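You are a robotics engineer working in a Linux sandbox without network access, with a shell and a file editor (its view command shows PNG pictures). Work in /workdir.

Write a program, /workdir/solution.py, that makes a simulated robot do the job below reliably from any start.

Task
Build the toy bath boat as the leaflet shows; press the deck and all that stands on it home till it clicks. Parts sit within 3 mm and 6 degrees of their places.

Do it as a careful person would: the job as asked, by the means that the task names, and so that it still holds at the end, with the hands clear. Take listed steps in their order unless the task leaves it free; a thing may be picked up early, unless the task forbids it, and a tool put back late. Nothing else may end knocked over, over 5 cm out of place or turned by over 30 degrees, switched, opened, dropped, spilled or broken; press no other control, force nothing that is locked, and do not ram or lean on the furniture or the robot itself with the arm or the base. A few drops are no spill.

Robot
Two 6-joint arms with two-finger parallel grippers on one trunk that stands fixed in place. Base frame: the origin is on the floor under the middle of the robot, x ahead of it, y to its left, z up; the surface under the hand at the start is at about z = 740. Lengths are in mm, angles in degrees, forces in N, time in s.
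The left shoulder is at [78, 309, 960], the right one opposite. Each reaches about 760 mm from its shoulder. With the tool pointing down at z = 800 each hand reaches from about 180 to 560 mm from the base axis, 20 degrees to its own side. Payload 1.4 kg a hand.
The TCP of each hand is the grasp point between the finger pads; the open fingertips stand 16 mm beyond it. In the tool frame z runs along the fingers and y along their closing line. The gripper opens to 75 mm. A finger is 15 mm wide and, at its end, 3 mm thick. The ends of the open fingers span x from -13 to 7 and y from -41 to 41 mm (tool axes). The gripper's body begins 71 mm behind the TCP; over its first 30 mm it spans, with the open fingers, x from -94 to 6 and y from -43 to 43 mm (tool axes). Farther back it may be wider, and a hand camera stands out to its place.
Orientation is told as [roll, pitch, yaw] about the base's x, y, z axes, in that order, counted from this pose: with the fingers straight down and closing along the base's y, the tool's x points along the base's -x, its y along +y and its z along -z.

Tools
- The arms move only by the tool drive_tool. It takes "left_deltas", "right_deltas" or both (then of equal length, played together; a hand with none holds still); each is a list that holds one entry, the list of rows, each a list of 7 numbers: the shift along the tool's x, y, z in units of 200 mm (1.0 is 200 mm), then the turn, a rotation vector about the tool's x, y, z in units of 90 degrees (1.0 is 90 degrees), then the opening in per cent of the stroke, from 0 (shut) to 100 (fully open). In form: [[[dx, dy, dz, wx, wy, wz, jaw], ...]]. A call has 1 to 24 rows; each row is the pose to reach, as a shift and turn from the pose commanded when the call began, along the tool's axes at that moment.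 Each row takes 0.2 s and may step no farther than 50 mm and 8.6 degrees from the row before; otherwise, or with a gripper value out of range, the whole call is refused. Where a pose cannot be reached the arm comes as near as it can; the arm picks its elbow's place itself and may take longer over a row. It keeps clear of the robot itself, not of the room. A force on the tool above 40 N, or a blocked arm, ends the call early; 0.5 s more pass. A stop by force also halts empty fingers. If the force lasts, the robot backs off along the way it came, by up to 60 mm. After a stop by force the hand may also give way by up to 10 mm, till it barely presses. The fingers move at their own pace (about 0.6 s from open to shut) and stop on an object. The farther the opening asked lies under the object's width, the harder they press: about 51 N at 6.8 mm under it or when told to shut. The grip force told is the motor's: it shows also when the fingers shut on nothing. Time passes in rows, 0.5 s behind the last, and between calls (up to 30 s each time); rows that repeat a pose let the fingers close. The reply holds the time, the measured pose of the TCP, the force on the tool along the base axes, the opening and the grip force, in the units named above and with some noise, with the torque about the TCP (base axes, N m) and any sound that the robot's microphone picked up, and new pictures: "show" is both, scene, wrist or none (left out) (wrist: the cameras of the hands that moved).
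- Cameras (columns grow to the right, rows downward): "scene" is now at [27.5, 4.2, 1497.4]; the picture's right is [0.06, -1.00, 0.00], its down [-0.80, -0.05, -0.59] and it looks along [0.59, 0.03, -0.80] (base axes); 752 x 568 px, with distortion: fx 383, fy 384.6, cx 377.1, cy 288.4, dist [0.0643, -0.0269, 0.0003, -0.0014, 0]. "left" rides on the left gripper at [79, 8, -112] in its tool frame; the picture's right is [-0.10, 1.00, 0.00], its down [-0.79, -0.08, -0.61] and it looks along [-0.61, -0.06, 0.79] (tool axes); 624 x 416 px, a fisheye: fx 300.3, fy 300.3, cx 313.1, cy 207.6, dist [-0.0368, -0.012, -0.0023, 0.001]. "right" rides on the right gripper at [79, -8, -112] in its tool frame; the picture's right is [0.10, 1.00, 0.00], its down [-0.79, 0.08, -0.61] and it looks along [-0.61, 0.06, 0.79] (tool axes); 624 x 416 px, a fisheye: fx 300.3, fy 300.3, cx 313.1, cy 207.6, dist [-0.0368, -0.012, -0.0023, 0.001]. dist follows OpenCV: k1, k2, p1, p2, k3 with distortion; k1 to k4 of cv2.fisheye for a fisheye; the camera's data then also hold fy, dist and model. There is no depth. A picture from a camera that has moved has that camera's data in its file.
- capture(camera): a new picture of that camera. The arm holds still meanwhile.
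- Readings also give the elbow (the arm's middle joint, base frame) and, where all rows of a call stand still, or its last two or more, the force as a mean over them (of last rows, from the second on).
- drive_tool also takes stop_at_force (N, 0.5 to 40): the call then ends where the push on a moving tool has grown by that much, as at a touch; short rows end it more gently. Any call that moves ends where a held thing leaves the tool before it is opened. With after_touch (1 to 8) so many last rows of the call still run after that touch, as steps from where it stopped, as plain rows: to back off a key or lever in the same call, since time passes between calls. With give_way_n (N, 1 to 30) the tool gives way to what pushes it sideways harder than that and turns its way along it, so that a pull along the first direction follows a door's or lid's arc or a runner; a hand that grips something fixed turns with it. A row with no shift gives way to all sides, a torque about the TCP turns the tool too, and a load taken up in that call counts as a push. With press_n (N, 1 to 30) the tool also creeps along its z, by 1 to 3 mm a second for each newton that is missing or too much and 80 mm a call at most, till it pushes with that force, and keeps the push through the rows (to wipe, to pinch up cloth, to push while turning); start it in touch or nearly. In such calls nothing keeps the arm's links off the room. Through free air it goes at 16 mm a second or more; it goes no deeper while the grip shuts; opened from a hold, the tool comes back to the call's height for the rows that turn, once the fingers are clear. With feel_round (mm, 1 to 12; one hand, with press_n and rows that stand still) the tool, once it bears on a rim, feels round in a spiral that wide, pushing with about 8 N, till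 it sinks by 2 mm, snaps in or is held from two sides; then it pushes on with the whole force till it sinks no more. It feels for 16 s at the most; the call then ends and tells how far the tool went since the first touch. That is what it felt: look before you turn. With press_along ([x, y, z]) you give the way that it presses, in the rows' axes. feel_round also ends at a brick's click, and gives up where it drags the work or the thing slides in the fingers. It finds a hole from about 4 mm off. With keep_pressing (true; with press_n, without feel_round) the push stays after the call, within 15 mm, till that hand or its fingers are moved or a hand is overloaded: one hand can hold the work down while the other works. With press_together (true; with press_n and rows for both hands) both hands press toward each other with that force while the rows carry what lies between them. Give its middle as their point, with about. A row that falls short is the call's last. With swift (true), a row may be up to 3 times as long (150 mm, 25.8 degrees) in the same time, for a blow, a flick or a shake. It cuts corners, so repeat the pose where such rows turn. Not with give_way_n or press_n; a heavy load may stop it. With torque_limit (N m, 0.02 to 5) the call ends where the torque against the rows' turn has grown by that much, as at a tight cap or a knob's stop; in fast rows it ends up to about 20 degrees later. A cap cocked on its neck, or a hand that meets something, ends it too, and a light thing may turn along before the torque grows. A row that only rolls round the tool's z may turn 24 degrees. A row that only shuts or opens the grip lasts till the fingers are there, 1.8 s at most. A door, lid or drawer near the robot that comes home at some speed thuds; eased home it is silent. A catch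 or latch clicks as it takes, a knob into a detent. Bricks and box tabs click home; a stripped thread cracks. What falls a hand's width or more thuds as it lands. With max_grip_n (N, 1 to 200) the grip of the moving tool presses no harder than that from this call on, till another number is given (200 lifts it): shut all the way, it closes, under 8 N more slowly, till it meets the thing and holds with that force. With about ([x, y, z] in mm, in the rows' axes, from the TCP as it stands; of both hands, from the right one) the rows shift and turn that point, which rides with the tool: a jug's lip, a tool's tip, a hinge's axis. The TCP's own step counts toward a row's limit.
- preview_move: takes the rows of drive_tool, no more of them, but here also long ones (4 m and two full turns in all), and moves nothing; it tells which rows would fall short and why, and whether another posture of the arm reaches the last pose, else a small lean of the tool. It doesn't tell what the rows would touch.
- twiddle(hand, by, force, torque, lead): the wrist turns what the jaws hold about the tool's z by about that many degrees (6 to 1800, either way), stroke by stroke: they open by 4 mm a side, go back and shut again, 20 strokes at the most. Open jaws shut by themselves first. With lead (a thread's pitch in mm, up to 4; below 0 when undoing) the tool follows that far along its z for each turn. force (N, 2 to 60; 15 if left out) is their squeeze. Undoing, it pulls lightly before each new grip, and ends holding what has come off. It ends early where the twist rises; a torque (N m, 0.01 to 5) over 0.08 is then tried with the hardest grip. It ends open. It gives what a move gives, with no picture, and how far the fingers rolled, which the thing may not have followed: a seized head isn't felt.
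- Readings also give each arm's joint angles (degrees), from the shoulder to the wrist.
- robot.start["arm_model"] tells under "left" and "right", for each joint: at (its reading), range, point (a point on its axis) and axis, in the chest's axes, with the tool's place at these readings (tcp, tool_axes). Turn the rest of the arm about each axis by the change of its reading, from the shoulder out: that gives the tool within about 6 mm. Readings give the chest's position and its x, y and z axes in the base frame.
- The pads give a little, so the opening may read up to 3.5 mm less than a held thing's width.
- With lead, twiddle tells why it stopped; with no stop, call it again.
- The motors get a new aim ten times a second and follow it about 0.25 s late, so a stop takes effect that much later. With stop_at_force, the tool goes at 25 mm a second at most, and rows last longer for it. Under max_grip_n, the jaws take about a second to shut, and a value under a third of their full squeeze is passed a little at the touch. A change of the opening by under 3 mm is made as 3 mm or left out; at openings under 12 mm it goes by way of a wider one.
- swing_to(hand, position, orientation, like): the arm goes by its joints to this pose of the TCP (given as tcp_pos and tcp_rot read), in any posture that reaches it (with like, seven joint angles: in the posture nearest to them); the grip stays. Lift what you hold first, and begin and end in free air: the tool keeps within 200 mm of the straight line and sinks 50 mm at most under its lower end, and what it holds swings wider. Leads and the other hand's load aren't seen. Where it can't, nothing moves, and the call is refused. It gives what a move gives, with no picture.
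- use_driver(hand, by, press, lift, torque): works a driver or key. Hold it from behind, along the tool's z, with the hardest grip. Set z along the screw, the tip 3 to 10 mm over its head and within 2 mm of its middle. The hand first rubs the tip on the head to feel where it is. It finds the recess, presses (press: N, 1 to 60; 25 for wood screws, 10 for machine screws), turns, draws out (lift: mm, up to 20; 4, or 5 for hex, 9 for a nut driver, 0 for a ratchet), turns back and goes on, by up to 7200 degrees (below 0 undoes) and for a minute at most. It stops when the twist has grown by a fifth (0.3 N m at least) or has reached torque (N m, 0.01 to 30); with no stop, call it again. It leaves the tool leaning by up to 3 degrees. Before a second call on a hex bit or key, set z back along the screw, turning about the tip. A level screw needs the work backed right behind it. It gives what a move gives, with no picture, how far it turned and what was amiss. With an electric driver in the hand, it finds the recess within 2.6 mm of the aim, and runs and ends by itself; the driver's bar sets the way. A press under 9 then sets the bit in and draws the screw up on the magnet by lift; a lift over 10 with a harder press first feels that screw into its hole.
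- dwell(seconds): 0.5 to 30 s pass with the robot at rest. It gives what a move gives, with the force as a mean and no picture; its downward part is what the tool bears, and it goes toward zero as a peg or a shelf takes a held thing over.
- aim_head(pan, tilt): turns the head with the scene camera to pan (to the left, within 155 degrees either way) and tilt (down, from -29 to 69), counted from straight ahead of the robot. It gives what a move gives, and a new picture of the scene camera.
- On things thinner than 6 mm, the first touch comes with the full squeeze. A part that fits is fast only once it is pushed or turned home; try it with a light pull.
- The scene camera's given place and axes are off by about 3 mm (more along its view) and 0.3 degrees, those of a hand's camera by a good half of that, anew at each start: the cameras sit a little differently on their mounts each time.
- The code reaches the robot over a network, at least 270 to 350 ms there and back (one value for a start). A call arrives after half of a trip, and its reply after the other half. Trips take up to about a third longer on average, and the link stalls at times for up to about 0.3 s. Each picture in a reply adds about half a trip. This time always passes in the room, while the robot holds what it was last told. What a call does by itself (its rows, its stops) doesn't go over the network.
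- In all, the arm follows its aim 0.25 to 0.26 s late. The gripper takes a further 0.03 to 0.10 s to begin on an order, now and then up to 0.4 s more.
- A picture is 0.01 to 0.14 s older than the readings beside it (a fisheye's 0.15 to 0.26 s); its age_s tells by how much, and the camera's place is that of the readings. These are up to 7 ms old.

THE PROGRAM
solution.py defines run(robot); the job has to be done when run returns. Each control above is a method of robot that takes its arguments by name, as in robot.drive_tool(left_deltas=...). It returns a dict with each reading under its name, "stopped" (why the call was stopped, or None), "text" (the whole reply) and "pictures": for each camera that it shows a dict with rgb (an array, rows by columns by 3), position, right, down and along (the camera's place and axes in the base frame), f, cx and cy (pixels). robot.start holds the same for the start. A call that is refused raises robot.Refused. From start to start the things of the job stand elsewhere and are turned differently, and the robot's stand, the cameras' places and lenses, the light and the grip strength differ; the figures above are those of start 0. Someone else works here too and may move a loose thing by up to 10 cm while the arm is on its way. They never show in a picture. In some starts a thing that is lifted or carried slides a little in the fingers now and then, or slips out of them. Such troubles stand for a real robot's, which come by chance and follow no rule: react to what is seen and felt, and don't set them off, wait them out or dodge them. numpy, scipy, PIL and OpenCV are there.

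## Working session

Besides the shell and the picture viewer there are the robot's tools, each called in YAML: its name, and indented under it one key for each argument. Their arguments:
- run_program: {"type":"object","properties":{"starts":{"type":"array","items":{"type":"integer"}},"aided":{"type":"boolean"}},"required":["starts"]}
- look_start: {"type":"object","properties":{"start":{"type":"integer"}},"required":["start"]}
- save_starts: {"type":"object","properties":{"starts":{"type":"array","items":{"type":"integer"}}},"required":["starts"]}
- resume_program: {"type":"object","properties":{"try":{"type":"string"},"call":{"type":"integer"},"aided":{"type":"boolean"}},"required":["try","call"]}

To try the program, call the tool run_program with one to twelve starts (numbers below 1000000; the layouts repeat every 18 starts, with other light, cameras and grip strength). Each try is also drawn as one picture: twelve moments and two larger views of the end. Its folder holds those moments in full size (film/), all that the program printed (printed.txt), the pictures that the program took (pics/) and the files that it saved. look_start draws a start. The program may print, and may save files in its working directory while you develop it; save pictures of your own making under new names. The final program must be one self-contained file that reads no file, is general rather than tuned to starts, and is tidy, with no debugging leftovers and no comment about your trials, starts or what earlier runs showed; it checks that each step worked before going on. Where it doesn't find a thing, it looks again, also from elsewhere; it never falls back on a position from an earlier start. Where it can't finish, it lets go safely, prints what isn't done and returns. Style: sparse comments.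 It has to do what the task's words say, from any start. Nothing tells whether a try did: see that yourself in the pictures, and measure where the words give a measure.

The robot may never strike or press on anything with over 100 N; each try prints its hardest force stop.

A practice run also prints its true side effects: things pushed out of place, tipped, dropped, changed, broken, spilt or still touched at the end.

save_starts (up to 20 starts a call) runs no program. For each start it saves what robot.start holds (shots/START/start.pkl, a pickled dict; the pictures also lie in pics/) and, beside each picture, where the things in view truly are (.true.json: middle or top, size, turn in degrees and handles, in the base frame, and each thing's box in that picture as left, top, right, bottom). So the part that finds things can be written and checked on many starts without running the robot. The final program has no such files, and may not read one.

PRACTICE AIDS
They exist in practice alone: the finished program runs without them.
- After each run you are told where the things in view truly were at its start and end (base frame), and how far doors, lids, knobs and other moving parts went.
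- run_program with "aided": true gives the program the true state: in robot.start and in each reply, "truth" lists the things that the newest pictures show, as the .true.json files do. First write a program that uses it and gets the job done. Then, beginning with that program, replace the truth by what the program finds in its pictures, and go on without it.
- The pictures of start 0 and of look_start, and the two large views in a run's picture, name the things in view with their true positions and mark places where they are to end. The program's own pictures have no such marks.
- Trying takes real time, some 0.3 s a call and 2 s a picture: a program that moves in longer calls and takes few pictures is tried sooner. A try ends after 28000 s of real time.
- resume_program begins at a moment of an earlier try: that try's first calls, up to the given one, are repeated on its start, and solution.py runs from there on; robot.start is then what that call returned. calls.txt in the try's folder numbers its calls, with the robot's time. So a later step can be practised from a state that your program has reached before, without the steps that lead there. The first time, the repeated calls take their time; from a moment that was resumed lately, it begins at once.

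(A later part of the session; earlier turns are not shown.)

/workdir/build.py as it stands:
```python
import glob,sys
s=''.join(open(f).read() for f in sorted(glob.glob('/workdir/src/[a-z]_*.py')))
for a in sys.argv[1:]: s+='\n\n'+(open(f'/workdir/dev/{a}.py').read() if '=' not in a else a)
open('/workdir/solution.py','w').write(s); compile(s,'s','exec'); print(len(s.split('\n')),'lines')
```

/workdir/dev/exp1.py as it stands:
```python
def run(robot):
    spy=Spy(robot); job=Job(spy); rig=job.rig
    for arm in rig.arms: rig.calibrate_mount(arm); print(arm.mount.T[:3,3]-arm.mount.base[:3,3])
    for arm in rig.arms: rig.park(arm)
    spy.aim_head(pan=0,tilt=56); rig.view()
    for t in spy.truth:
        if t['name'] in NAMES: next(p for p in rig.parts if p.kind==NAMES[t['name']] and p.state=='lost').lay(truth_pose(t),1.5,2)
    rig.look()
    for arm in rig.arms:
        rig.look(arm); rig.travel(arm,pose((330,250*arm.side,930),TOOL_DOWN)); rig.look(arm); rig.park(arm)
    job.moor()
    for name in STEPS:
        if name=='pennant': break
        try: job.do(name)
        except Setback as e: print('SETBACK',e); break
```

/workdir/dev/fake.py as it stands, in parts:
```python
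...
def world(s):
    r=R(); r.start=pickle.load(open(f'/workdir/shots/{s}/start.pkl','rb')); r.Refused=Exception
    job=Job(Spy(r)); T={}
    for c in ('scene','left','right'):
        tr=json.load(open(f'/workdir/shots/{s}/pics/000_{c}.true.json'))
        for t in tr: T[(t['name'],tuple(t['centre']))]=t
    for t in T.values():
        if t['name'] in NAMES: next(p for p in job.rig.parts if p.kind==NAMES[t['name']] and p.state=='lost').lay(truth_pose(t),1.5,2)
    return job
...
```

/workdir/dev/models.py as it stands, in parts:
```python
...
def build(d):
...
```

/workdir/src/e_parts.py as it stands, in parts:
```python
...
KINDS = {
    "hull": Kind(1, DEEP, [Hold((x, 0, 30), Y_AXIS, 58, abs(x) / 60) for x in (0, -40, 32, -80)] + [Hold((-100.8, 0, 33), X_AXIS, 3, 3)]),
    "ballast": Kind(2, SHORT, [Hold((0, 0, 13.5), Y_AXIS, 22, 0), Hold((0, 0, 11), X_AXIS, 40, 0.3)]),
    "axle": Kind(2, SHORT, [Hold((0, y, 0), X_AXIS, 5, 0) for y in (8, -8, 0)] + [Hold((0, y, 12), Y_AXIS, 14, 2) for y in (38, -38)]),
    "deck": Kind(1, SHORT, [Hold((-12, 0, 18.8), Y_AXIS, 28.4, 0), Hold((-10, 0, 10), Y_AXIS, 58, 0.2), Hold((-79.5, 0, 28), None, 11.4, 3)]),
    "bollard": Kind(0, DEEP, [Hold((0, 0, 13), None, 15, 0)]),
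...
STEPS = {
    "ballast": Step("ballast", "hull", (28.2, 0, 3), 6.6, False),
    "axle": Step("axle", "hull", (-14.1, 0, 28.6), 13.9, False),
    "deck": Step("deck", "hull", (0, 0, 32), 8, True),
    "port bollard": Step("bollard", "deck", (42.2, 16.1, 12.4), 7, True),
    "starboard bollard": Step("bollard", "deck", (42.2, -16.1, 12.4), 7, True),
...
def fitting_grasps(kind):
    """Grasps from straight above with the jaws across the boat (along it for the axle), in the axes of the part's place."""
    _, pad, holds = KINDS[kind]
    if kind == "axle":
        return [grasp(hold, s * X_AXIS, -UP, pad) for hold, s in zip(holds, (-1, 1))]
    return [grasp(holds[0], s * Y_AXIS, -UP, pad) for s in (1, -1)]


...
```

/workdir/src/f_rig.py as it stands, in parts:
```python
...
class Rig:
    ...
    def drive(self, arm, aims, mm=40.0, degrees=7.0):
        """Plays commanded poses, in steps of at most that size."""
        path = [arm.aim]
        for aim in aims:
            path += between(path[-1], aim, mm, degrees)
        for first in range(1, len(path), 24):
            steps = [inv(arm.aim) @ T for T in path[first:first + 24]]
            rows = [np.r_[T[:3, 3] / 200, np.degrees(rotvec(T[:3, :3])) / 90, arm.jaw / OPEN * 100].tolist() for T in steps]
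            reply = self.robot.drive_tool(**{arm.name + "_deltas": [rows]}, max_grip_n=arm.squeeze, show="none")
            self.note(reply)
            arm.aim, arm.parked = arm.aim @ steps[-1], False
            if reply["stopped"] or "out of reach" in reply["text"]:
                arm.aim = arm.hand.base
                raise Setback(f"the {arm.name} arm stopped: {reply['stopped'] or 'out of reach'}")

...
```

```bash
cd /workdir/dev && sed -i "s/{c}.true.json'))$/{c}.true.json'))['things']/" fake.py && python - <<'E'
import json,glob
for f in sorted(glob.glob('/workdir/shots/*/pics/*.true.json')):
    d=json.load(open(f))
    for t in d['things']:
        if 'board' in t['name']: print(f,t)
print(d.keys())
E
python fake.py 10
```

```text
dict_keys(['time_s', 'things'])
== start 10 ['board']
PICK deck call 0 t=0 left at[560.  -74.  756.8] z-axis[ 0.5 -0.3 -0.8] q[37.6 68.8 52.2 24.2 93.8  5.4] pad(0.4, 0.0, 10.5) open 70.0 -> [470.  379.4 740. ] q[ -0.6  45.3  95.3  38.9 125.   89.2]
PICK hull call 0 t=0 right at[ 299. -169.  760.] z-axis[ 0.  0. -1.] q[ 20.1  22.1 130.1  27.8  90.   67.1] pad(0.0, 0.0, 5.5) open 70.0 -> [345.   0. 740.] q[42.4 49.6 81.4 49.  90.  42.4]
PICK ballast call 0 t=0 left at[289. 103. 749.] z-axis[ 0.  0. -1.] q[ 46.8  31.1 118.8  30.1  90.  -46.2] pad(0.4, 0.0, 10.5) open 34.0 -> [316.8   0.  743. ] q[44.9 46.5 89.4 44.1 90.  44.9]
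   fit ballast 30.0
PICK axle call 0 t=0 left at[627.  194.  765.2] z-axis[ 0.5  0.1 -0.9] q[ 12.9  62.   60.9  29.5 102.2  21.9] pad(0.0, 0.0, 5.5) open 17.0 -> [270.  420.  765.2] q[-16.4  14.6 143.7  20.9 120.   88.4]
PICK axle call 0 t=0 left at[270.  420.  765.2] z-axis[ 0.  0. -1.] q[-37.6  17.7 138.7  23.6  90.   67.4] pad(0.0, 0.0, 5.5) open 17.0 -> [270.  420.  765.2] q[-26.   20.9 133.6  25.4  90.  -26. ]
PICK axle call 0 t=0 left at[270.  420.  765.2] z-axis[ 0.  0. -1.] q[-26.   20.9 133.6  25.4  90.  -26. ] pad(0.0, 0.0, 5.5) open 17.0 -> [270.  420.  765.2] q[-26.   20.9 133.6  25.4  90.  -26. ]
PICK axle call 0 t=0 left at[270.  420.  765.2] z-axis[ 0.  0. -1.] q[-26.   20.9 133.6  25.4  90.  -26. ] pad(0.0, 0.0, 5.5) open 17.0 -> [270.  420.  765.2] q[-26.   20.9 133.6  25.4  90.  -26. ]
PICK deck call 0 t=0 left at[470.  380.  756.8] z-axis[ 0.  0. -1.] q[ -3.2  43.6  94.4  42.1  90.  -93.2] pad(0.4, 0.0, 10.5) open 40.4 -> [345.   0. 772.] q[41.3 49.  76.  55.  90.  41.3]
   fit deck 36.4
PICK bollard call 0 t=0 left at[328. 174. 748.] z-axis[ 0.  0. -1.] q[ 33.7  26.1 129.5  24.4  90.  -91.3] pad(0.0, 0.0, 5.5) open 27.0 -> [302.8 -16.1 784.4] q[47.8 42.9 86.7 50.4 90.  47.8]
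   fit port bollard 23.0
PICK bollard call 0 t=0 left at[564.  65. 748.] z-axis[ 0.3 -0.2 -0.9] q[24.4 63.1 60.3 32.  85.5 -9.6] pad(0.0, 0.0, 5.5) open 27.0 -> [470. 300. 740.] q[ -4.6  43.2  97.5  36.8  65.1 -84. ]
PICK bollard call 0 t=0 left at[470. 300. 748.] z-axis[ 0.  0. -1.] q[  6.1  45.2  94.2  40.6  90.  -83.9] pad(0.0, 0.0, 5.5) open 27.0 -> [302.8  16.1 784.4] q[44.7 38.4 94.8 46.8 90.  44.7]
   fit starboard bollard 23.0
PICK ring call 0 t=0 left at[448.  169.  744.5] z-axis[ 0.  0. -1.] q[17.2 53.1 79.3 47.6 90.  13.2] pad(0.4, 0.0, 10.5) open 44.0 -> [424.5  -0.  784.4] q[36.3 64.  47.6 68.5 90.  36.3]
   fit lower ring 40.0
PICK ring call 0 t=0 left at[481.   75.  744.5] z-axis[ 0.  0. -1.] q[23.2 62.6 60.7 56.7 90.  68.2] pad(0.4, 0.0, 10.5) open 44.0 -> [424.5  -0.  793.4] q[36.3 63.5 46.3 70.1 90.  36.3]
   fit upper ring 40.0
PICK cabin call 0 t=0 right at[ 264. -480.  758.] z-axis[ 0.  0. -1.] q[-38.2  27.7 123.6  28.7  90.  -20.2] pad(0.0, 0.0, 5.5) open 52.0 -> [362.1  -0.  784.4] q[40.9 49.  73.5 57.5 90.  40.9]
   fit cabin 48.0
PICK stack call 0 t=0 right at[ 494. -279.  749.] z-axis[ 0.   0.5 -0.9] q[-15.9  58.1  81.1  47.6  60.7  76.4] pad(0.4, 0.0, 10.5) open 30.0 -> [ 310. -180.  740.] q[ -2.5  26.  139.3  19.   30.1 -95. ]
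PICK stack call 0 t=0 right at[ 310. -180.  760.] z-axis[ 0.  0. -1.] q[ 33.3  23.2 126.6  30.1  90.  -56.7] pad(0.0, 0.0, 5.5) open 30.0 -> [390.3  -0.  812.3] q[38.7 52.4 57.8 69.8 90.  38.7]
   fit aft stack 26.0
PICK stack call 0 t=0 right at[ 443. -239.  749.] z-axis[-0.2 -0.5 -0.9] q[ 22.8  74.   49.2  79.1 112.8 -24. ] pad(-3.5, 0.0, 11.5) open 30.0 -> [ 390. -180.  740.] q[ 42.1  31.3 130.7   4.7 149.1  74.6]
PICK stack call 0 t=0 right at[ 390. -180.  760.] z-axis[ 0.  0. -1.] q[ 14.9  36.9 103.5  39.6  90.   44.9] pad(0.0, 0.0, 5.5) open 30.0 -> [366.2  -0.  812.3] q[40.6 47.1 67.4 65.6 90.  40.6]
   fit fore stack 26.0
PICK wheelhouse call 0 t=0 right at[ 515. -219.  753.] z-axis[ 0.8  0.1 -0.6] q[ 12.3  37.8 132.9 -45.4  96.8   4.8] pad(3.2, 0.0, 12.0) open 48.0 -> [ 470. -180.  740.] q[ 35.5  53.3  91.5  39.  124.8 -83.3]
PICK wheelhouse call 0 t=0 right at[ 470. -180.  756.] z-axis[ 0.  0. -1.] q[10.7 49.7 84.1 46.3 90.  70.7] pad(0.0, 0.0, 5.5) open 48.0 -> [337.9   0.  812.3] q[43.  42.9 78.5 58.6 90.  43. ]
   fit wheelhouse 44.0
PICK roof call 0 t=0 right at[ 335.  -405.   749.5] z-axis[ 0.  0. -1.] q[-25.3  32.3 118.9  28.8  90.   30.7] pad(0.4, 0.0, 10.5) open 56.0 -> [337.9   0.  837.8] q[42.9 41.7 76.2 62.1 90.  42.9]
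   fit roof 52.0
PICK beacon call 0 t=0 right at[ 368.  -292.   748.9] z-axis[ 0.  0. -1.] q[  9.8  28.4 125.8  25.8  90.  -88.2] pad(0.4, 0.0, 10.5) open 27.0 -> [337.9   0.  848.2] q[42.9 41.1 74.7 64.1 90.  42.9]
   fit beacon 23.0
PICK mast call 0 t=0 right at[ 417. -367.  795.] z-axis[ 0.  0. -1.] q[-17.6  30.5 106.9  42.6  90.   85.4] pad(0.0, 0.0, 5.5) open 21.4 -> [272.6   0.  784.4] q[49.5 32.8 94.2 53.  90.  49.5]
   fit mast 17.4
SETBACK no way to take the pennant
3.3591301441192627
```

```bash
cd /workdir && sed -i 's/zip(holds, (-1, 1))/zip(holds, (1, -1))/' src/e_parts.py && python build.py spy exp1 && cd dev && python fake.py 10 | grep -A1 axle
```

```text
1396 lines
PICK axle call 0 t=0 left at[627.  194.  765.2] z-axis[ 0.5  0.1 -0.9] q[ 12.9  62.   60.9  29.5 102.2  21.9] pad(0.0, 0.0, 5.5) open 17.0 -> [270.  420.  765.2] q[-16.4  14.6 143.7  20.9 120.   88.4]
PICK axle call 0 t=0 left at[270.  420.  765.2] z-axis[ 0.  0. -1.] q[-37.7  16.7 138.4  24.9  90.   67.3] pad(0.4, 0.0, 10.5) open 17.0 -> [359.1  -0.  768.6] q[ 48.4  50.2  79.3  50.5  90.  -41.6]
   fit axle 13.0
PICK deck call 0 t=0 left at[470.  380.  756.8] z-axis[ 0.  0. -1.] q[ -3.2  43.6  94.4  42.1  90.  -93.2] pad(0.4, 0.0, 10.5) open 40.4 -> [345.   0. 772.] q[41.3 49.  76.  55.  90.  41.3]
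```

run_program:
  starts: [10]
  aided: true

```text
start 10: the program crashed; ended at 153 s after 84 calls; force stops 0; side effects: boat ballast is still touched; picture: runs/009_start10/film.png
truly, at the start (base frame, mm): red boat hull middle [299.0, -169.0, 760.0], turned 133.0 degrees; steel ballast block middle [289.0, 103.0, 749.0], turned 87.0 degrees; green paddle axle middle [627.0, 194.0, 765.0], turned 102.0 degrees; orange life ring middle [448.0, 169.0, 744.0], turned 176.0 degrees; orange life ring middle [481.0, 75.0, 744.0], turned 150.0 degrees; beige boat deck middle [560.0, -74.0, 757.0], turned -31.0 degrees; black bollard middle [564.0, 65.0, 748.0], turned 135.0 degrees; black bollard middle [328.0, 174.0, 748.0], turned -80.0 degrees; white cabin middle [264.0, -480.0, 758.0], turned 162.0 degrees; blue wheelhouse middle [515.0, -219.0, 753.0], turned -176.0 degrees; red roof middle [335.0, -405.0, 749.0], turned 124.0 degrees; green beacon middle [368.0, -292.0, 749.0], turned -82.0 degrees; white mast middle [417.0, -367.0, 795.0], turned -58.0 degrees; blue pennant middle [555.0, -298.0, 744.0], turned -7.0 degrees; yellow smokestack middle [494.0, -279.0, 749.0], turned -94.0 degrees; yellow smokestack middle [443.0, -239.0, 749.0], turned 54.0 degrees
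truly, at the end (base frame, mm): red boat hull middle [344.0, 0.0, 760.0], turned -180.0 degrees; steel ballast block middle [288.0, 103.0, 749.0], turned 87.0 degrees; green paddle axle middle [627.0, 194.0, 765.0], turned 102.0 degrees; orange life ring middle [448.0, 169.0, 744.0], turned 176.0 degrees; orange life ring middle [481.0, 75.0, 744.0], turned 150.0 degrees; beige boat deck middle [471.0, 378.0, 757.0], turned 90.0 degrees; black bollard middle [564.0, 65.0, 748.0], turned 135.0 degrees; black bollard middle [328.0, 174.0, 748.0], turned -80.0 degrees; white cabin middle [264.0, -480.0, 758.0], turned 162.0 degrees; blue wheelhouse middle [515.0, -219.0, 753.0], turned -176.0 degrees; red roof middle [335.0, -405.0, 749.0], turned 124.0 degrees; green beacon middle [368.0, -292.0, 749.0], turned -82.0 degrees; white mast middle [417.0, -367.0, 795.0], turned -58.0 degrees; blue pennant middle [555.0, -298.0, 744.0], turned -7.0 degrees; yellow smokestack middle [494.0, -279.0, 749.0], turned -94.0 degrees; yellow smokestack middle [443.0, -239.0, 749.0], turned 54.0 degrees
call 40 t=80.2 right at[ 298.7 -169.1  760. ] z-axis[ 0.  0. -1.] q[ 20.1  22.1 130.1  27.8  90.   66.6] pad(0.0, 0.0, 5.5) open 70.0 -> [345.   0. 740.] q[42.4 49.6 81.4 49.  90.  42.4]
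  look 43 right hull=0.9 
  settle 45 miss 1.3
  look 46 right hull=0.9 
  settle 50 miss 0.4
  look 53 right hull*=0.8 stac=0.5 beac=0.0  held [-0.2  0.1 -0.9 -0.   0.3 -0.1] sd[0.2 0.2 0.2 0.3 0.3 0.1] true-est [0.2 0.5 0.3] tilt 0
  width 57.3
  look 56 right hull*=0.8 ball=0.6  held [-0.2 -0.  -0.9  0.1  0.3 -0.1] sd[0.2 0.2 0.2 0.3 0.2 0.1] true-est [ 0.3 -1.  -0. ] tilt 0
  settle 58 miss 1.0
  lower 63 left 1.1 F[-1.5 -2.8  5.8] lead[ 2.5  0.1 -7. ] 
  look 66 right hull=0.9 ball=0.5 
PICK ballast call 66 t=121.0 left at[288.1 104.3 749. ] z-axis[ 0.  0. -1.] q[ 46.7  30.9 119.2  29.9  90.  -46. ] pad(0.4, 0.0, 10.5) open 34.0 -> [315.5   0.5 743. ] q[44.9 46.3 89.9 43.9 90.  45.2]
  look 71 left hull=0.8 
  settle 73 miss 1.3
  look 74 left hull=0.8 boll=0.5 
  settle 80 miss 1.1
  look 83 left hull=0.7 ball*=0.7 boll=0.6  held [ 0.4  0.1 -1.   0.1  0.1  0.1] sd[0.4 0.2 0.4 0.4 0.5 0.6] true-est [ 1.  -1.7  0.4] tilt 0
Traceback (most recent call last):
  File "solution.py", line 1394, in run
    try: job.do(name)
         ~~~~~~^^^^^^
  File "solution.py", line 1313, in do
    self.pick(part, move)
    ~~~~~~~~~^^^^^^^^^^^^
  File "solution.py", line 1342, in g
    r=f(self,*a,**k)
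  File "solution.py", line 1207, in pick
    rig.glide(arm, shifted(arm.hand.T, UP * HOVER), 8)
    ~~~~~~~~~^^^^^^^^^^^^^^^^^^^^^^^^^^^^^^^^^^^^^^^^^
  File "solution.py", line 946, in glide
    self.drive(arm, [self.aim_for(arm, step) for step in between(arm.hand.T, T, mm, 5)], mm + 10)
    ~~~~~~~~~~^^^^^^^^^^^^^^^^^^^^^^^^^^^^^^^^^^^^^^^^^^^^^^^^^^^^^^^^^^^^^^^^^^^^^^^^^^^^^^^^^^^
  File "solution.py", line 926, in drive
    reply = self.robot.drive_tool(**{arm.name + "_deltas": [rows]}, max_grip_n=arm.squeeze, show="none")
  File "solution.py", line 1326, in f
    r=getattr(s.r,k)(**kw); s.n+=1; s.t=r.get('time_s',s.t)
Refused: -71419908250.45625 is not a number from -7.5 to 7.5
```

```bash
cd /workdir && sed -i 's/arm.aim, arm.parked = arm.aim @ steps\[-1\], False/arm.aim, arm.parked = path[first:first + 24][-1], False/' src/f_rig.py && python build.py spy exp1
```

```text
1396 lines
```

run_program:
  starts: [10]
  aided: true

```text
start 10: the program ran to its end; ended at 1115 s after 724 calls; force stops 0; side effects: none; picture: runs/010_start10/film.png
truly, at the start (base frame, mm): red boat hull middle [299.0, -169.0, 760.0], turned 133.0 degrees; steel ballast block middle [289.0, 103.0, 749.0], turned 87.0 degrees; green paddle axle middle [627.0, 194.0, 765.0], turned 102.0 degrees; orange life ring middle [448.0, 169.0, 744.0], turned 176.0 degrees; orange life ring middle [481.0, 75.0, 744.0], turned 150.0 degrees; beige boat deck middle [560.0, -74.0, 757.0], turned -31.0 degrees; black bollard middle [564.0, 65.0, 748.0], turned 135.0 degrees; black bollard middle [328.0, 174.0, 748.0], turned -80.0 degrees; white cabin middle [264.0, -480.0, 758.0], turned 162.0 degrees; blue wheelhouse middle [515.0, -219.0, 753.0], turned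 -176.0 degrees; red roof middle [335.0, -405.0, 749.0], turned 124.0 degrees; green beacon middle [368.0, -292.0, 749.0], turned -82.0 degrees; white mast middle [417.0, -367.0, 795.0], turned -58.0 degrees; blue pennant middle [555.0, -298.0, 744.0], turned -7.0 degrees; yellow smokestack middle [494.0, -279.0, 749.0], turned -94.0 degrees; yellow smokestack middle [443.0, -239.0, 749.0], turned 54.0 degrees
truly, at the end (base frame, mm): red boat hull middle [339.0, -5.0, 760.0], turned -179.0 degrees; green paddle axle middle [354.0, -6.0, 769.0], turned -180.0 degrees; orange life ring middle [419.0, -4.0, 791.0], turned -180.0 degrees; orange life ring middle [418.0, -4.0, 800.0], turned 106.0 degrees; beige boat deck middle [339.0, -5.0, 790.0], turned -179.0 degrees; black bollard middle [298.0, 10.0, 794.0], turned -179.0 degrees; black bollard middle [298.0, -22.0, 794.0], turned 46.0 degrees; white cabin middle [357.0, -5.0, 804.0], turned -179.0 degrees; blue wheelhouse middle [333.0, -5.0, 830.0], turned -180.0 degrees; red roof middle [333.0, -5.0, 850.0], turned -180.0 degrees; green beacon middle [333.0, -5.0, 860.0], turned -179.0 degrees; white mast middle [417.0, -367.0, 795.0], turned -58.0 degrees; blue pennant middle [555.0, -298.0, 744.0], turned -7.0 degrees; yellow smokestack middle [385.0, -5.0, 834.0], turned -179.0 degrees; yellow smokestack middle [361.0, -5.0, 834.0], turned -178.0 degrees; peg board middle [438.0, -401.0, 750.0], turned -58.0 degrees
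e ['heard: snap']
  press 676 18 F[ 2.3  2.6 17.6] lead[ -7.9 -19.8 -43.3] at[-0.5  1.9 -1.9  0.3  0.3 -0.1]
  press 677 24 F[ 1.   0.9 23.3] lead[-11.  -27.  -58.3] at[-0.3  2.5 -3.1  0.5  0.2 -0.1]
  press 678 30 F[ 1.6  1.2 28.5] lead[-13.4 -33.7 -70.9] at[ 1.1  3.8 -5.3  0.9 -0.1 -0.1]
  press 679 1.0 F[-0.6 -0.8  2.3] lead[-1.2 -3.7 -8.3] at[ 0.1  0.8  0.3  0.   0.1 -0.1]
  look 682 right hull=1.0 axle=0.4 stac=0.6 mast=0.0 
  DONE roof true-est [ 0.3 -1.2 -0.3] z [840.0, 859.0] tilt 0 yaw -180.0 hull [340.0, -5.0, 760.0] -179.0 est [338.7  -4.  760.9]
PICK beacon call 682 t=1045.1 right at[ 367.7 -293.7  748.8] z-axis[ 0. -0. -1.] q[  9.5  28.4 125.8  25.7  90.  -87.9] pad(0.4, 0.0, 10.5) open 27.0 -> [332.7  -3.8 851.2] q[43.2 39.5 76.8 63.7 90.2 42.5]
  look 685 right mast=0.5 
  settle 686 miss 1.3
  look 687 right mast=0.6 
  settle 689 miss 0.7
  look 692 right beac*=0.9 mast=0.5  held [-0.2  0.   0.2 -0.1  0.1  0. ] sd[0.3 0.2 0.4 0.5 0.6 0.7] true-est [0.1 1.7 0. ] tilt 0
  width 13.8
FIT beacon
  look 696 right hull=1.0 axle=0.5 ring=0.3 beac*=1.0 mast=0.0  held [-0.1  0.1  0.2 -0.1  0.  -0. ] sd[0.3 0.2 0.4 0.4 0.6 0.7] true-est [ 1.5 -1.3 -0.2] tilt 1
  settle 698 miss 1.0
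  look 699 right hull=1.0 axle=0.5 beac*=0.9 mast=0.0  held [-0.1  0.1  0.2 -0.   0.  -0. ] sd[0.3 0.1 0.4 0.4 0.5 0.7] true-est [ 1.9 -1.4 -0.3] tilt 0
  settle 703 miss 0.3
  lower 713 left 1.9 F[4.6 4.6 5.2] lead[ -0.   -0.3 -12.2] at[-0.3 -0.1  0.9 -0.2  0.2  0. ]
  press 714 6 F[-1.4 -1.3  4.5] lead[ -1.3  -4.8 -15.3] at[-0.4  0.8  0.5 -0.1  0.3  0. ]
   !! call 715 None ['heard: snap']
  press 715 12 F[ 0.1  0.2 11.3] lead[ -2.6 -11.5 -29. ] at[-0.   1.3 -1.5 -0.   0.4  0. ]
  press 716 18 F[ 2.1  0.  18.7] lead[ -5.4 -17.9 -44.9] at[-0.   1.9 -2.4  0.1  0.4  0. ]
  press 717 24 F[-0.2  0.7 23.6] lead[ -7.8 -25.4 -59. ] at[ 0.3  1.9 -3.6  0.2  0.4  0.1]
  press 718 30 F[ 0.   1.3 27.8] lead[ -9.5 -31.3 -71.1] at[ 2.   3.5 -6.7  0.6 -0.   0.2]
  press 719 1.0 F[-1.8 -2.3  2.7] lead[-1.3 -3.5 -9.4] at[ 0.8  0.5 -0.  -0.5  0.7  0.2]
  look 722 right hull=1.0 axle=0.5 mast=0.1 
  DONE beacon true-est [-0.1 -0.2 -0.3] z [851.0, 869.0] tilt 0 yaw -179.0 hull [339.0, -5.0, 760.0] -179.0 est [339.   -4.9 760.9]
PICK mast call 722 t=1107.5 right at[ 417.4 -368.8  795. ] z-axis[-0.  0. -1.] q[-17.9  30.7 106.6  42.8  89.9  85.3] pad(0.0, 0.0, 5.5) open 21.4 -> [267.3  -5.6 786.6] q[49.5 31.5 95.9 52.9 89.9 48.9]
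  look 724 right mast=0.1 
SETBACK the mast is not where it was
```

```bash
cd /workdir; awk '/^FIT/{f=1} /^PICK/{f=0; print substr($0,1,60)} f' runs/010_start10/printed.txt | grep -v "look\|settle" | cut -c1-150 | head -150
```

```text
PICK deck call 16 t=39.8 left at[560.5 -73.3 756.8] z-axis[ 
PICK hull call 43 t=83.5 right at[ 298.8 -169.   760. ] z-ax
PICK ballast call 69 t=124.6 left at[288.  104.3 749. ] z-ax
FIT ballast
  lower 102 left 1.5 F[-0.2 -0.2  2.9] lead[ 0.6 -0.9 -5.8] at[ 0.1 -0.4  0.5 -0.2 -0.1 -0. ]
  press 103 1.0 F[0.4 0.2 1.2] lead[-0.3  0.8 -2.5] at[ 0.1 -0.6  0.6 -0.3 -0.1 -0. ]
  DONE ballast true-est [ 1.1 -0.6  1.1] z [744.0, 762.0] tilt 0 yaw -180.0 hull [345.0, 0.0, 760.0] -180.0 est [343.5   0.5 759.9]
PICK axle call 106 t=183.2 left at[626.6 195.7 765.2] z-axis
PICK axle call 136 t=224.8 left at[310.7 340.  765.2] z-axis
FIT axle
  lower 174 left 1.2 F[ 2.5 -2.9  6.5] lead[-1.4  2.9 -9.2] at[ 0.2  1.   0.3  0.2  0.4 -0.1]
  press 175 1.0 F[-1.2  1.3  0.2] lead[-1.2 -0.2 -3.3] at[ 0.1  0.4  0.9  0.1  0.3 -0.1]
  DONE axle true-est [ 0.1 -1.5  0.4] z [742.0, 796.0] tilt 4 yaw -180.0 hull [344.0, 0.0, 760.0] -180.0 est [343.3   0.8 759.9]
PICK deck call 178 t=284.5 left at[474.5 378.6 756.8] z-axis
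FIT deck
  lower 201 left 10.7 F[-1.   0.9  2.3] lead[ 0.5 -0.6 -7.4] at[ 0.2 -0.3  9.7 -0.1 -0.1 -0.1]
  press 202 6 F[0.9 1.5 4.7] lead[ -1.3   5.  -15.3] at[ 0.4 -0.3  8.8 -0.2  0.  -0.1]
  press 203 12 F[ 3.3  0.1 12. ] lead[ -3.   10.8 -30.6] at[ 1.5  0.3  7.3 -0.  -0.3 -0. ]
  press 204 18 F[ 0.9 -0.1 16. ] lead[ -6.5  15.1 -43.8] at[ 1.4 -0.9  3.1 -0.  -0.5  0.1]
   !! call 205 None ['heard: snap']
  press 205 24 F[ 0.1  0.2 23. ] lead[-10.3  22.7 -59.6] at[ 0.3 -0.9 -0.6 -0.1 -0.3  0.1]
  press 206 30 F[-1.1  0.9 29.5] lead[-12.2  28.4 -76.2] at[ 2.  -2.5 -2.6 -0.4 -0.6  0.1]
  press 207 1.0 F[-0.2  0.4  1.7] lead[-1.6  3.1 -7.2] at[ 0.3  0.3  2.   0.5 -0.1  0. ]
  DONE deck true-est [ 0.1 -1.3  0.7] z [773.0, 807.0] tilt 0 yaw -179.0 hull [342.0, -4.0, 760.0] -179.0 est [342.2  -2.6 760.2]
PICK bollard call 210 t=336.4 left at[326.9 175.7 748.1] z-a
FIT port bollard
  lower 242 left 3.2 F[-0.2  0.9  4.1] lead[ 0.7  0.3 -8. ] at[ 0.3  0.3  2.2 -0.  -0.  -0.2]
  press 243 6 F[ 0.9 -0.3  5.9] lead[ -1.5   5.6 -14.5] at[ 0.  -0.2  1.8 -0.1 -0.  -0.1]
   !! call 244 None ['heard: snap']
  press 244 12 F[-0.2  0.4 12.1] lead[ -3.   11.9 -27.7] at[-0.2 -0.9  0.  -0.3  0.1 -0.1]
  press 245 18 F[ 0.5  0.1 17.4] lead[ -4.6  18.8 -43.3] at[ 0.1 -1.4 -0.3 -0.4  0.1 -0. ]
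  press 246 24 F[ 1.1 -0.6 23.9] lead[ -7.1  25.8 -56.7] at[ 0.  -1.9 -1.1 -0.4  0.2 -0. ]
  press 247 30 F[ 0.8 -0.8 29.4] lead[ -8.5  32.8 -69.2] at[ 1.7 -3.3 -2.7 -0.7  0.   0. ]
  press 248 1.0 F[ 1.1 -1.3  2.1] lead[-1.9  3.6 -6.6] at[-0.1 -0.2  1.5  0.1  0.3  0.1]
  DONE port bollard true-est [ 0.2 -1.4  0.8] z [786.0, 803.0] tilt 0 yaw 47.0 hull [342.0, -4.0, 760.0] -179.0 est [341.8  -2.9 760.5]
PICK bollard call 251 t=399.7 left at[564.4  67.1 748. ] z-a
PICK bollard call 277 t=437.9 left at[467.9 298.4 748. ] z-a
FIT starboard bollard
  lower 304 left 3.4 F[-2.7  2.7  3.4] lead[ 1.5 -0.6 -8.6] at[ 0.8  0.   2.4 -0.1 -0.2  0.1]
  press 305 6 F[-0.2  0.8  5.4] lead[ -1.5   5.3 -12.7] at[ 0.4 -0.5  1.8 -0.4 -0.1  0.1]
   !! call 306 None ['heard: snap']
  press 306 12 F[-1.4  1.1 11.5] lead[ -2.5  10.5 -25.1] at[ 0.3 -1.6  0.5 -0.7 -0.1  0.2]
  press 307 18 F[ 0.2  0.  16.7] lead[ -3.9  17.3 -38.5] at[ 0.4 -1.7 -0.  -0.8 -0.1  0.2]
  press 308 24 F[ 0.   0.3 23.6] lead[ -5.6  23.4 -50.8] at[ 0.6 -2.1 -0.7 -0.9 -0.1  0.1]
  press 309 30 F[-0.7 -0.1 27.7] lead[ -6.3  28.8 -62. ] at[ 2.5 -3.6 -2.4 -1.3 -0.4  0.2]
  press 310 1.0 F[-0.3  0.7  3.1] lead[-1.4  3.5 -6. ] at[ 1.2 -0.6  1.5 -0.5 -0.2  0.3]
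  DONE starboard bollard true-est [ 0.1 -1.2  0.7] z [786.0, 803.0] tilt 0 yaw -179.0 hull [342.0, -4.0, 760.0] -179.0 est [341.7  -3.4 760.5]
PICK ring call 313 t=490.1 left at[447.5 170.8 744.6] z-axis
FIT lower ring
  lower 349 left 1.4 F[-1.4  1.5  3.1] lead[-0.5 -1.1 -9.5] at[-0.2 -0.1  0.4  0.1  0.2 -0. ]
  press 350 6 F[ 0.8 -1.   5.6] lead[ -1.9   4.7 -19.2] at[ 0.1 -0.4 -0.3 -0.1  0.3 -0.1]
  press 351 12 F[ 1.  -0.9 10.8] lead[ -5.4   9.8 -38.4] at[-0.2 -1.2 -1.4 -0.2  0.4 -0. ]
  press 352 18 F[ 1.7 -2.6 17.8] lead[ -9.   15.7 -57.9] at[-0.1 -2.2 -2.3 -0.5  0.4  0.1]
  press 353 24 F[ 1.4 -1.2 24.2] lead[-12.8  23.  -76.7] at[ 0.5 -2.  -3.3 -0.6  0.5  0.2]
  press 354 30 F[-1.6  0.7 28.4] lead[-16.9  29.4 -93.9] at[ 2.5 -2.5 -5.6 -0.9  0.2  0.1]
  press 355 1.0 F[-0.9  1.7  2.6] lead[-2.2  2.5 -8.7] at[ 0.5 -0.5 -0.2 -0.2  0.7  0.2]
  DONE lower ring true-est [ 0.8 -1.3  0.6] z [786.0, 795.0] tilt 0 yaw -179.0 hull [342.0, -4.0, 760.0] -179.0 est [340.9  -2.7 760.7]
PICK ring call 358 t=551.8 left at[480.7  76.9 744.5] z-axis
FIT upper ring
  lower 390 left 0.9 F[-1.6  1.1  2.6] lead[ 1.  -0.8 -9.7] at[ 0.8  0.  -0.   0.   0.2 -0.1]
  press 391 6 F[ 1.3 -1.9  6.9] lead[ -2.    4.1 -19. ] at[ 0.7 -0.8 -0.8 -0.2  0.2 -0.1]
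  press 392 12 F[ 1.1 -1.1 12.5] lead[ -4.8   9.5 -38.6] at[ 0.2 -1.3 -1.6 -0.2  0.4  0. ]
  press 393 18 F[ 2.2 -1.2 17.1] lead[ -7.   16.8 -57.6] at[ 1.2 -0.6 -2.6 -0.2  0.6 -0.1]
  press 394 24 F[ 0.  -0.6 23.7] lead[-12.4  22.5 -76.6] at[ 1.6 -0.9 -3.4 -0.1  0.7 -0.1]
  press 395 30 F[ 1.1 -0.6 29.4] lead[-16.6  28.9 -93.2] at[ 3.1 -2.3 -5.8 -0.4  0.5  0. ]
  press 396 1.0 F[ 0.9 -0.4  2.7] lead[-2.4  2.2 -9. ] at[ 0.9 -0.4  0.   0.6  1.1  0.2]
  DONE upper ring true-est [ 0.7 -1.2  0.6] z [795.0, 804.0] tilt 0 yaw 107.0 hull [341.0, -4.0, 760.0] -179.0 est [339.4  -3.1 760.8]
PICK cabin call 399 t=609.7 right at[ 263.3 -483.7  758.1] z
FIT cabin
  lower 428 left 2.5 F[1.5 0.6 4.8] lead[ -0.6  -1.3 -10.3] at[ 0.  -0.5  1.5 -0.2 -0.  -0. ]
  press 429 6 F[-0.3 -1.   5.9] lead[ -2.8  -5.7 -15.8] at[ 0.1  0.3  1.   0.  -0.  -0. ]
  press 430 12 F[ 1.   1.1 10.8] lead[ -6.1 -12.7 -31.3] at[-0.   0.8  0.   0.1 -0.1 -0. ]
  press 431 18 F[-0.1 -0.3 17.3] lead[ -9.3 -20.1 -46.4] at[ 0.4  1.  -1.4  0.1 -0.2  0.1]
   !! call 432 None ['heard: snap']
  press 432 24 F[ 0.8 -0.3 22. ] lead[-13.2 -28.4 -61.3] at[ 1.1  0.4 -3.   0.1 -0.4  0.1]
  press 433 30 F[ 0.1  0.9 28.4] lead[-16.7 -34.  -75.1] at[ 2.6  2.4 -5.6  0.4 -0.7  0.1]
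  press 434 1.0 F[0.3 0.9 3.7] lead[-2.4 -3.7 -8.7] at[ 0.4 -0.6  0.4 -0.5 -0.2  0.1]
  DONE cabin true-est [ 1.  -1.8 -0.4] z [786.0, 822.0] tilt 0 yaw -179.0 hull [341.0, -4.0, 760.0] -179.0 est [339.   -2.8 761. ]
PICK stack call 437 t=672.5 right at[ 494.6 -280.2  749. ] z
PICK stack call 464 t=716.6 right at[ 309.8 -177.1  760. ] z
FIT aft stack
  lower 494 left 7.2 F[3.7 4.1 2.8] lead[-0.9 -0.9 -5.6] at[-0.5 -0.6  6.3  0.   0.2 -0. ]
  press 495 6 F[6.8 5.6 3. ] lead[ -0.9  -3.5 -12.4] at[ 0.1  1.2  0.6  0.4  0.1 -0. ]
  press 496 12 F[ 1.7  1.1 12.5] lead[ -3.7 -10.  -33.6] at[ 0.2  1.8 -1.5  0.6  0.1 -0.1]
  press 497 18 F[ 0.7  0.7 17.6] lead[ -6.9 -15.9 -51.8] at[-0.1  2.3 -2.8  0.6  0.2 -0.1]
  press 498 24 F[ 1.5  0.7 23.7] lead[-10.5 -22.3 -68.4] at[-0.   3.2 -4.4  0.7  0.1 -0.1]
   !! call 499 None ['heard: snap']
  press 499 30 F[-0.2 -0.4 27.7] lead[-13.3 -29.4 -83.5] at[ 1.2  3.8 -7.5  1.  -0.1 -0.3]
  press 500 1.0 F[-0.4 -1.   3.2] lead[-0.7 -2.8 -9.4] at[ 0.5  1.2 -1.2  0.   0.3 -0.3]
  DONE aft stack true-est [ 1.1 -0.5 -0.5] z [814.0, 854.0] tilt 0 yaw -179.0 hull [340.0, -4.0, 760.0] -179.0 est [339.1  -3.6 760.7]
PICK stack call 503 t=775.0 right at[ 443.6 -239.8  748.8] z
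PICK stack call 529 t=815.0 right at[ 393.5 -179.4  760. ] z
FIT fore stack
  lower 558 left 1.0 F[3.3 3.  6.1] lead[-1.1 -0.5 -9.5] at[ 0.2 -0.5 -0.  -0.2 -0.1 -0. ]
  press 559 6 F[-1.3 -1.4  5.6] lead[ -1.9  -4.7 -16.5] at[-0.   0.6 -0.3 -0.   0.  -0. ]
  press 560 12 F[-1.  -1.1 10.3] lead[ -4.1 -11.2 -31.9] at[-0.1  1.  -1.7  0.1  0.  -0. ]
   !! call 561 None ['heard: snap']
  press 561 18 F[-0.1  0.1 16.2] lead[ -6.4 -18.3 -47.6] at[ 0.2  0.9 -3.5  0.1  0.1 -0. ]
  press 562 24 F[-0.2 -0.2 23.2] lead[-10.3 -24.9 -63.9] at[ 0.4  1.3 -4.7  0.2  0.  -0.1]
  press 563 30 F[ 0.1  1.7 28.9] lead[-13.1 -31.1 -77.9] at[ 1.6  3.1 -7.1  0.6 -0.3 -0.1]
  press 564 1.0 F[2.3 2.  3.7] lead[-1.4 -2.8 -9. ] at[ 0.1  0.6 -1.  -0.3  0.1 -0.2]
  DONE fore stack true-est [ 0.1 -0.9 -0.7] z [814.0, 854.0] tilt 0 yaw -178.0 hull [340.0, -4.0, 760.0] -179.0 est [339.3  -3.6 760.8]
PICK wheelhouse call 567 t=871.3 right at[ 515.  -219.6  753
PICK wheelhouse call 594 t=914.1 right at[ 471.1 -181.1  756
FIT wheelhouse
  lower 630 left 1.3 F[1.1 1.5 6.9] lead[  0.1  -1.  -15.4] at[-0.3 -0.3  0.3 -0.2  0.1  0. ]
  press 631 6 F[0.4 0.4 5.5] lead[ -2.   -5.5 -15.6] at[-0.5  0.6  0.4  0.   0.   0. ]
  press 632 12 F[ 0.4 -0.8 11.1] lead[ -3.9 -12.5 -29.5] at[-0.4  1.2 -0.6  0.1  0.   0. ]
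  press 633 18 F[-1.4 -0.2 16.9] lead[ -6.2 -20.1 -44.2] at[-0.   1.2 -1.5  0.2  0.   0. ]
  press 634 24 F[-0.9  0.1 24.1] lead[ -9.4 -27.3 -58.4] at[ 0.2  1.3 -2.5  0.3  0.   0.1]
   !! call 635 None ['heard: snap']
  press 635 30 F[-0.4  0.6 29.3] lead[-11.1 -34.1 -69.9] at[ 2.3  2.5 -5.7  0.7 -0.2  0.1]
  press 636 1.0 F[ 0.  -0.2  2.6] lead[-1.8 -3.3 -8.2] at[ 0.6 -0.2 -0.1 -0.2  0.3  0.1]
  DONE wheelhouse true-est [ 0.9 -1.2 -1. ] z [814.0, 846.0] tilt 0 yaw -180.0 hull [340.0, -5.0, 760.0] -179.0 est [338.4  -3.8 760.8]
PICK roof call 639 t=979.7 right at[ 334.6 -407.2  749.7] z-
FIT roof
  lower 673 left 2.8 F[-0.4 -0.6  2.9] lead[-0.9 -0.6 -7.6] at[ 0.2 -0.2  1.8 -0.2  0.3 -0. ]
  press 674 6 F[-0.1  0.3  6.4] lead[ -2.8  -5.6 -15.1] at[-0.4  0.6  1.4 -0.1  0.3 -0. ]
  press 675 12 F[ 0.9  0.4 11.5] lead[ -4.9 -12.3 -29.4] at[-0.5  1.5  0.1  0.1  0.4 -0.1]
   !! call 676 None ['heard: snap']
  press 676 18 F[ 2.3  2.6 17.6] lead[ -7.9 -19.8 -43.3] at[-0.5  1.9 -1.9  0.3  0.3 -0.1]
  press 677 24 F[ 1.   0.9 23.3] lead[-11.  -27.  -58.3] at[-0.3  2.5 -3.1  0.5  0.2 -0.1]
  press 678 30 F[ 1.6  1.2 28.5] lead[-13.4 -33.7 -70.9] at[ 1.1  3.8 -5.3  0.9 -0.1 -0.1]
  press 679 1.0 F[-0.6 -0.8  2.3] lead[-1.2 -3.7 -8.3] at[ 0.1  0.8  0.3  0.   0.1 -0.1]
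  DONE roof true-est [ 0.3 -1.2 -0.3] z [840.0, 859.0] tilt 0 yaw -180.0 hull [340.0, -5.0, 760.0] -179.0 est [338.7  -4.  760.9]
PICK beacon call 682 t=1045.1 right at[ 367.7 -293.7  748.8]
FIT beacon
  lower 713 left 1.9 F[4.6 4.6 5.2] lead[ -0.   -0.3 -12.2] at[-0.3 -0.1  0.9 -0.2  0.2  0. ]
  press 714 6 F[-1.4 -1.3  4.5] lead[ -1.3  -4.8 -15.3] at[-0.4  0.8  0.5 -0.1  0.3  0. ]
   !! call 715 None ['heard: snap']
  press 715 12 F[ 0.1  0.2 11.3] lead[ -2.6 -11.5 -29. ] at[-0.   1.3 -1.5 -0.   0.4  0. ]
  press 716 18 F[ 2.1  0.  18.7] lead[ -5.4 -17.9 -44.9] at[-0.   1.9 -2.4  0.1  0.4  0. ]
  press 717 24 F[-0.2  0.7 23.6] lead[ -7.8 -25.4 -59. ] at[ 0.3  1.9 -3.6  0.2  0.4  0.1]
  press 718 30 F[ 0.   1.3 27.8] lead[ -9.5 -31.3 -71.1] at[ 2.   3.5 -6.7  0.6 -0.   0.2]
  press 719 1.0 F[-1.8 -2.3  2.7] lead[-1.3 -3.5 -9.4] at[ 0.8  0.5 -0.  -0.5  0.7  0.2]
  DONE beacon true-est [-0.1 -0.2 -0.3] z [851.0, 869.0] tilt 0 yaw -179.0 hull [339.0, -5.0, 760.0] -179.0 est [339.   -4.9 760.9]
PICK mast call 722 t=1107.5 right at[ 417.4 -368.8  795. ] z
```

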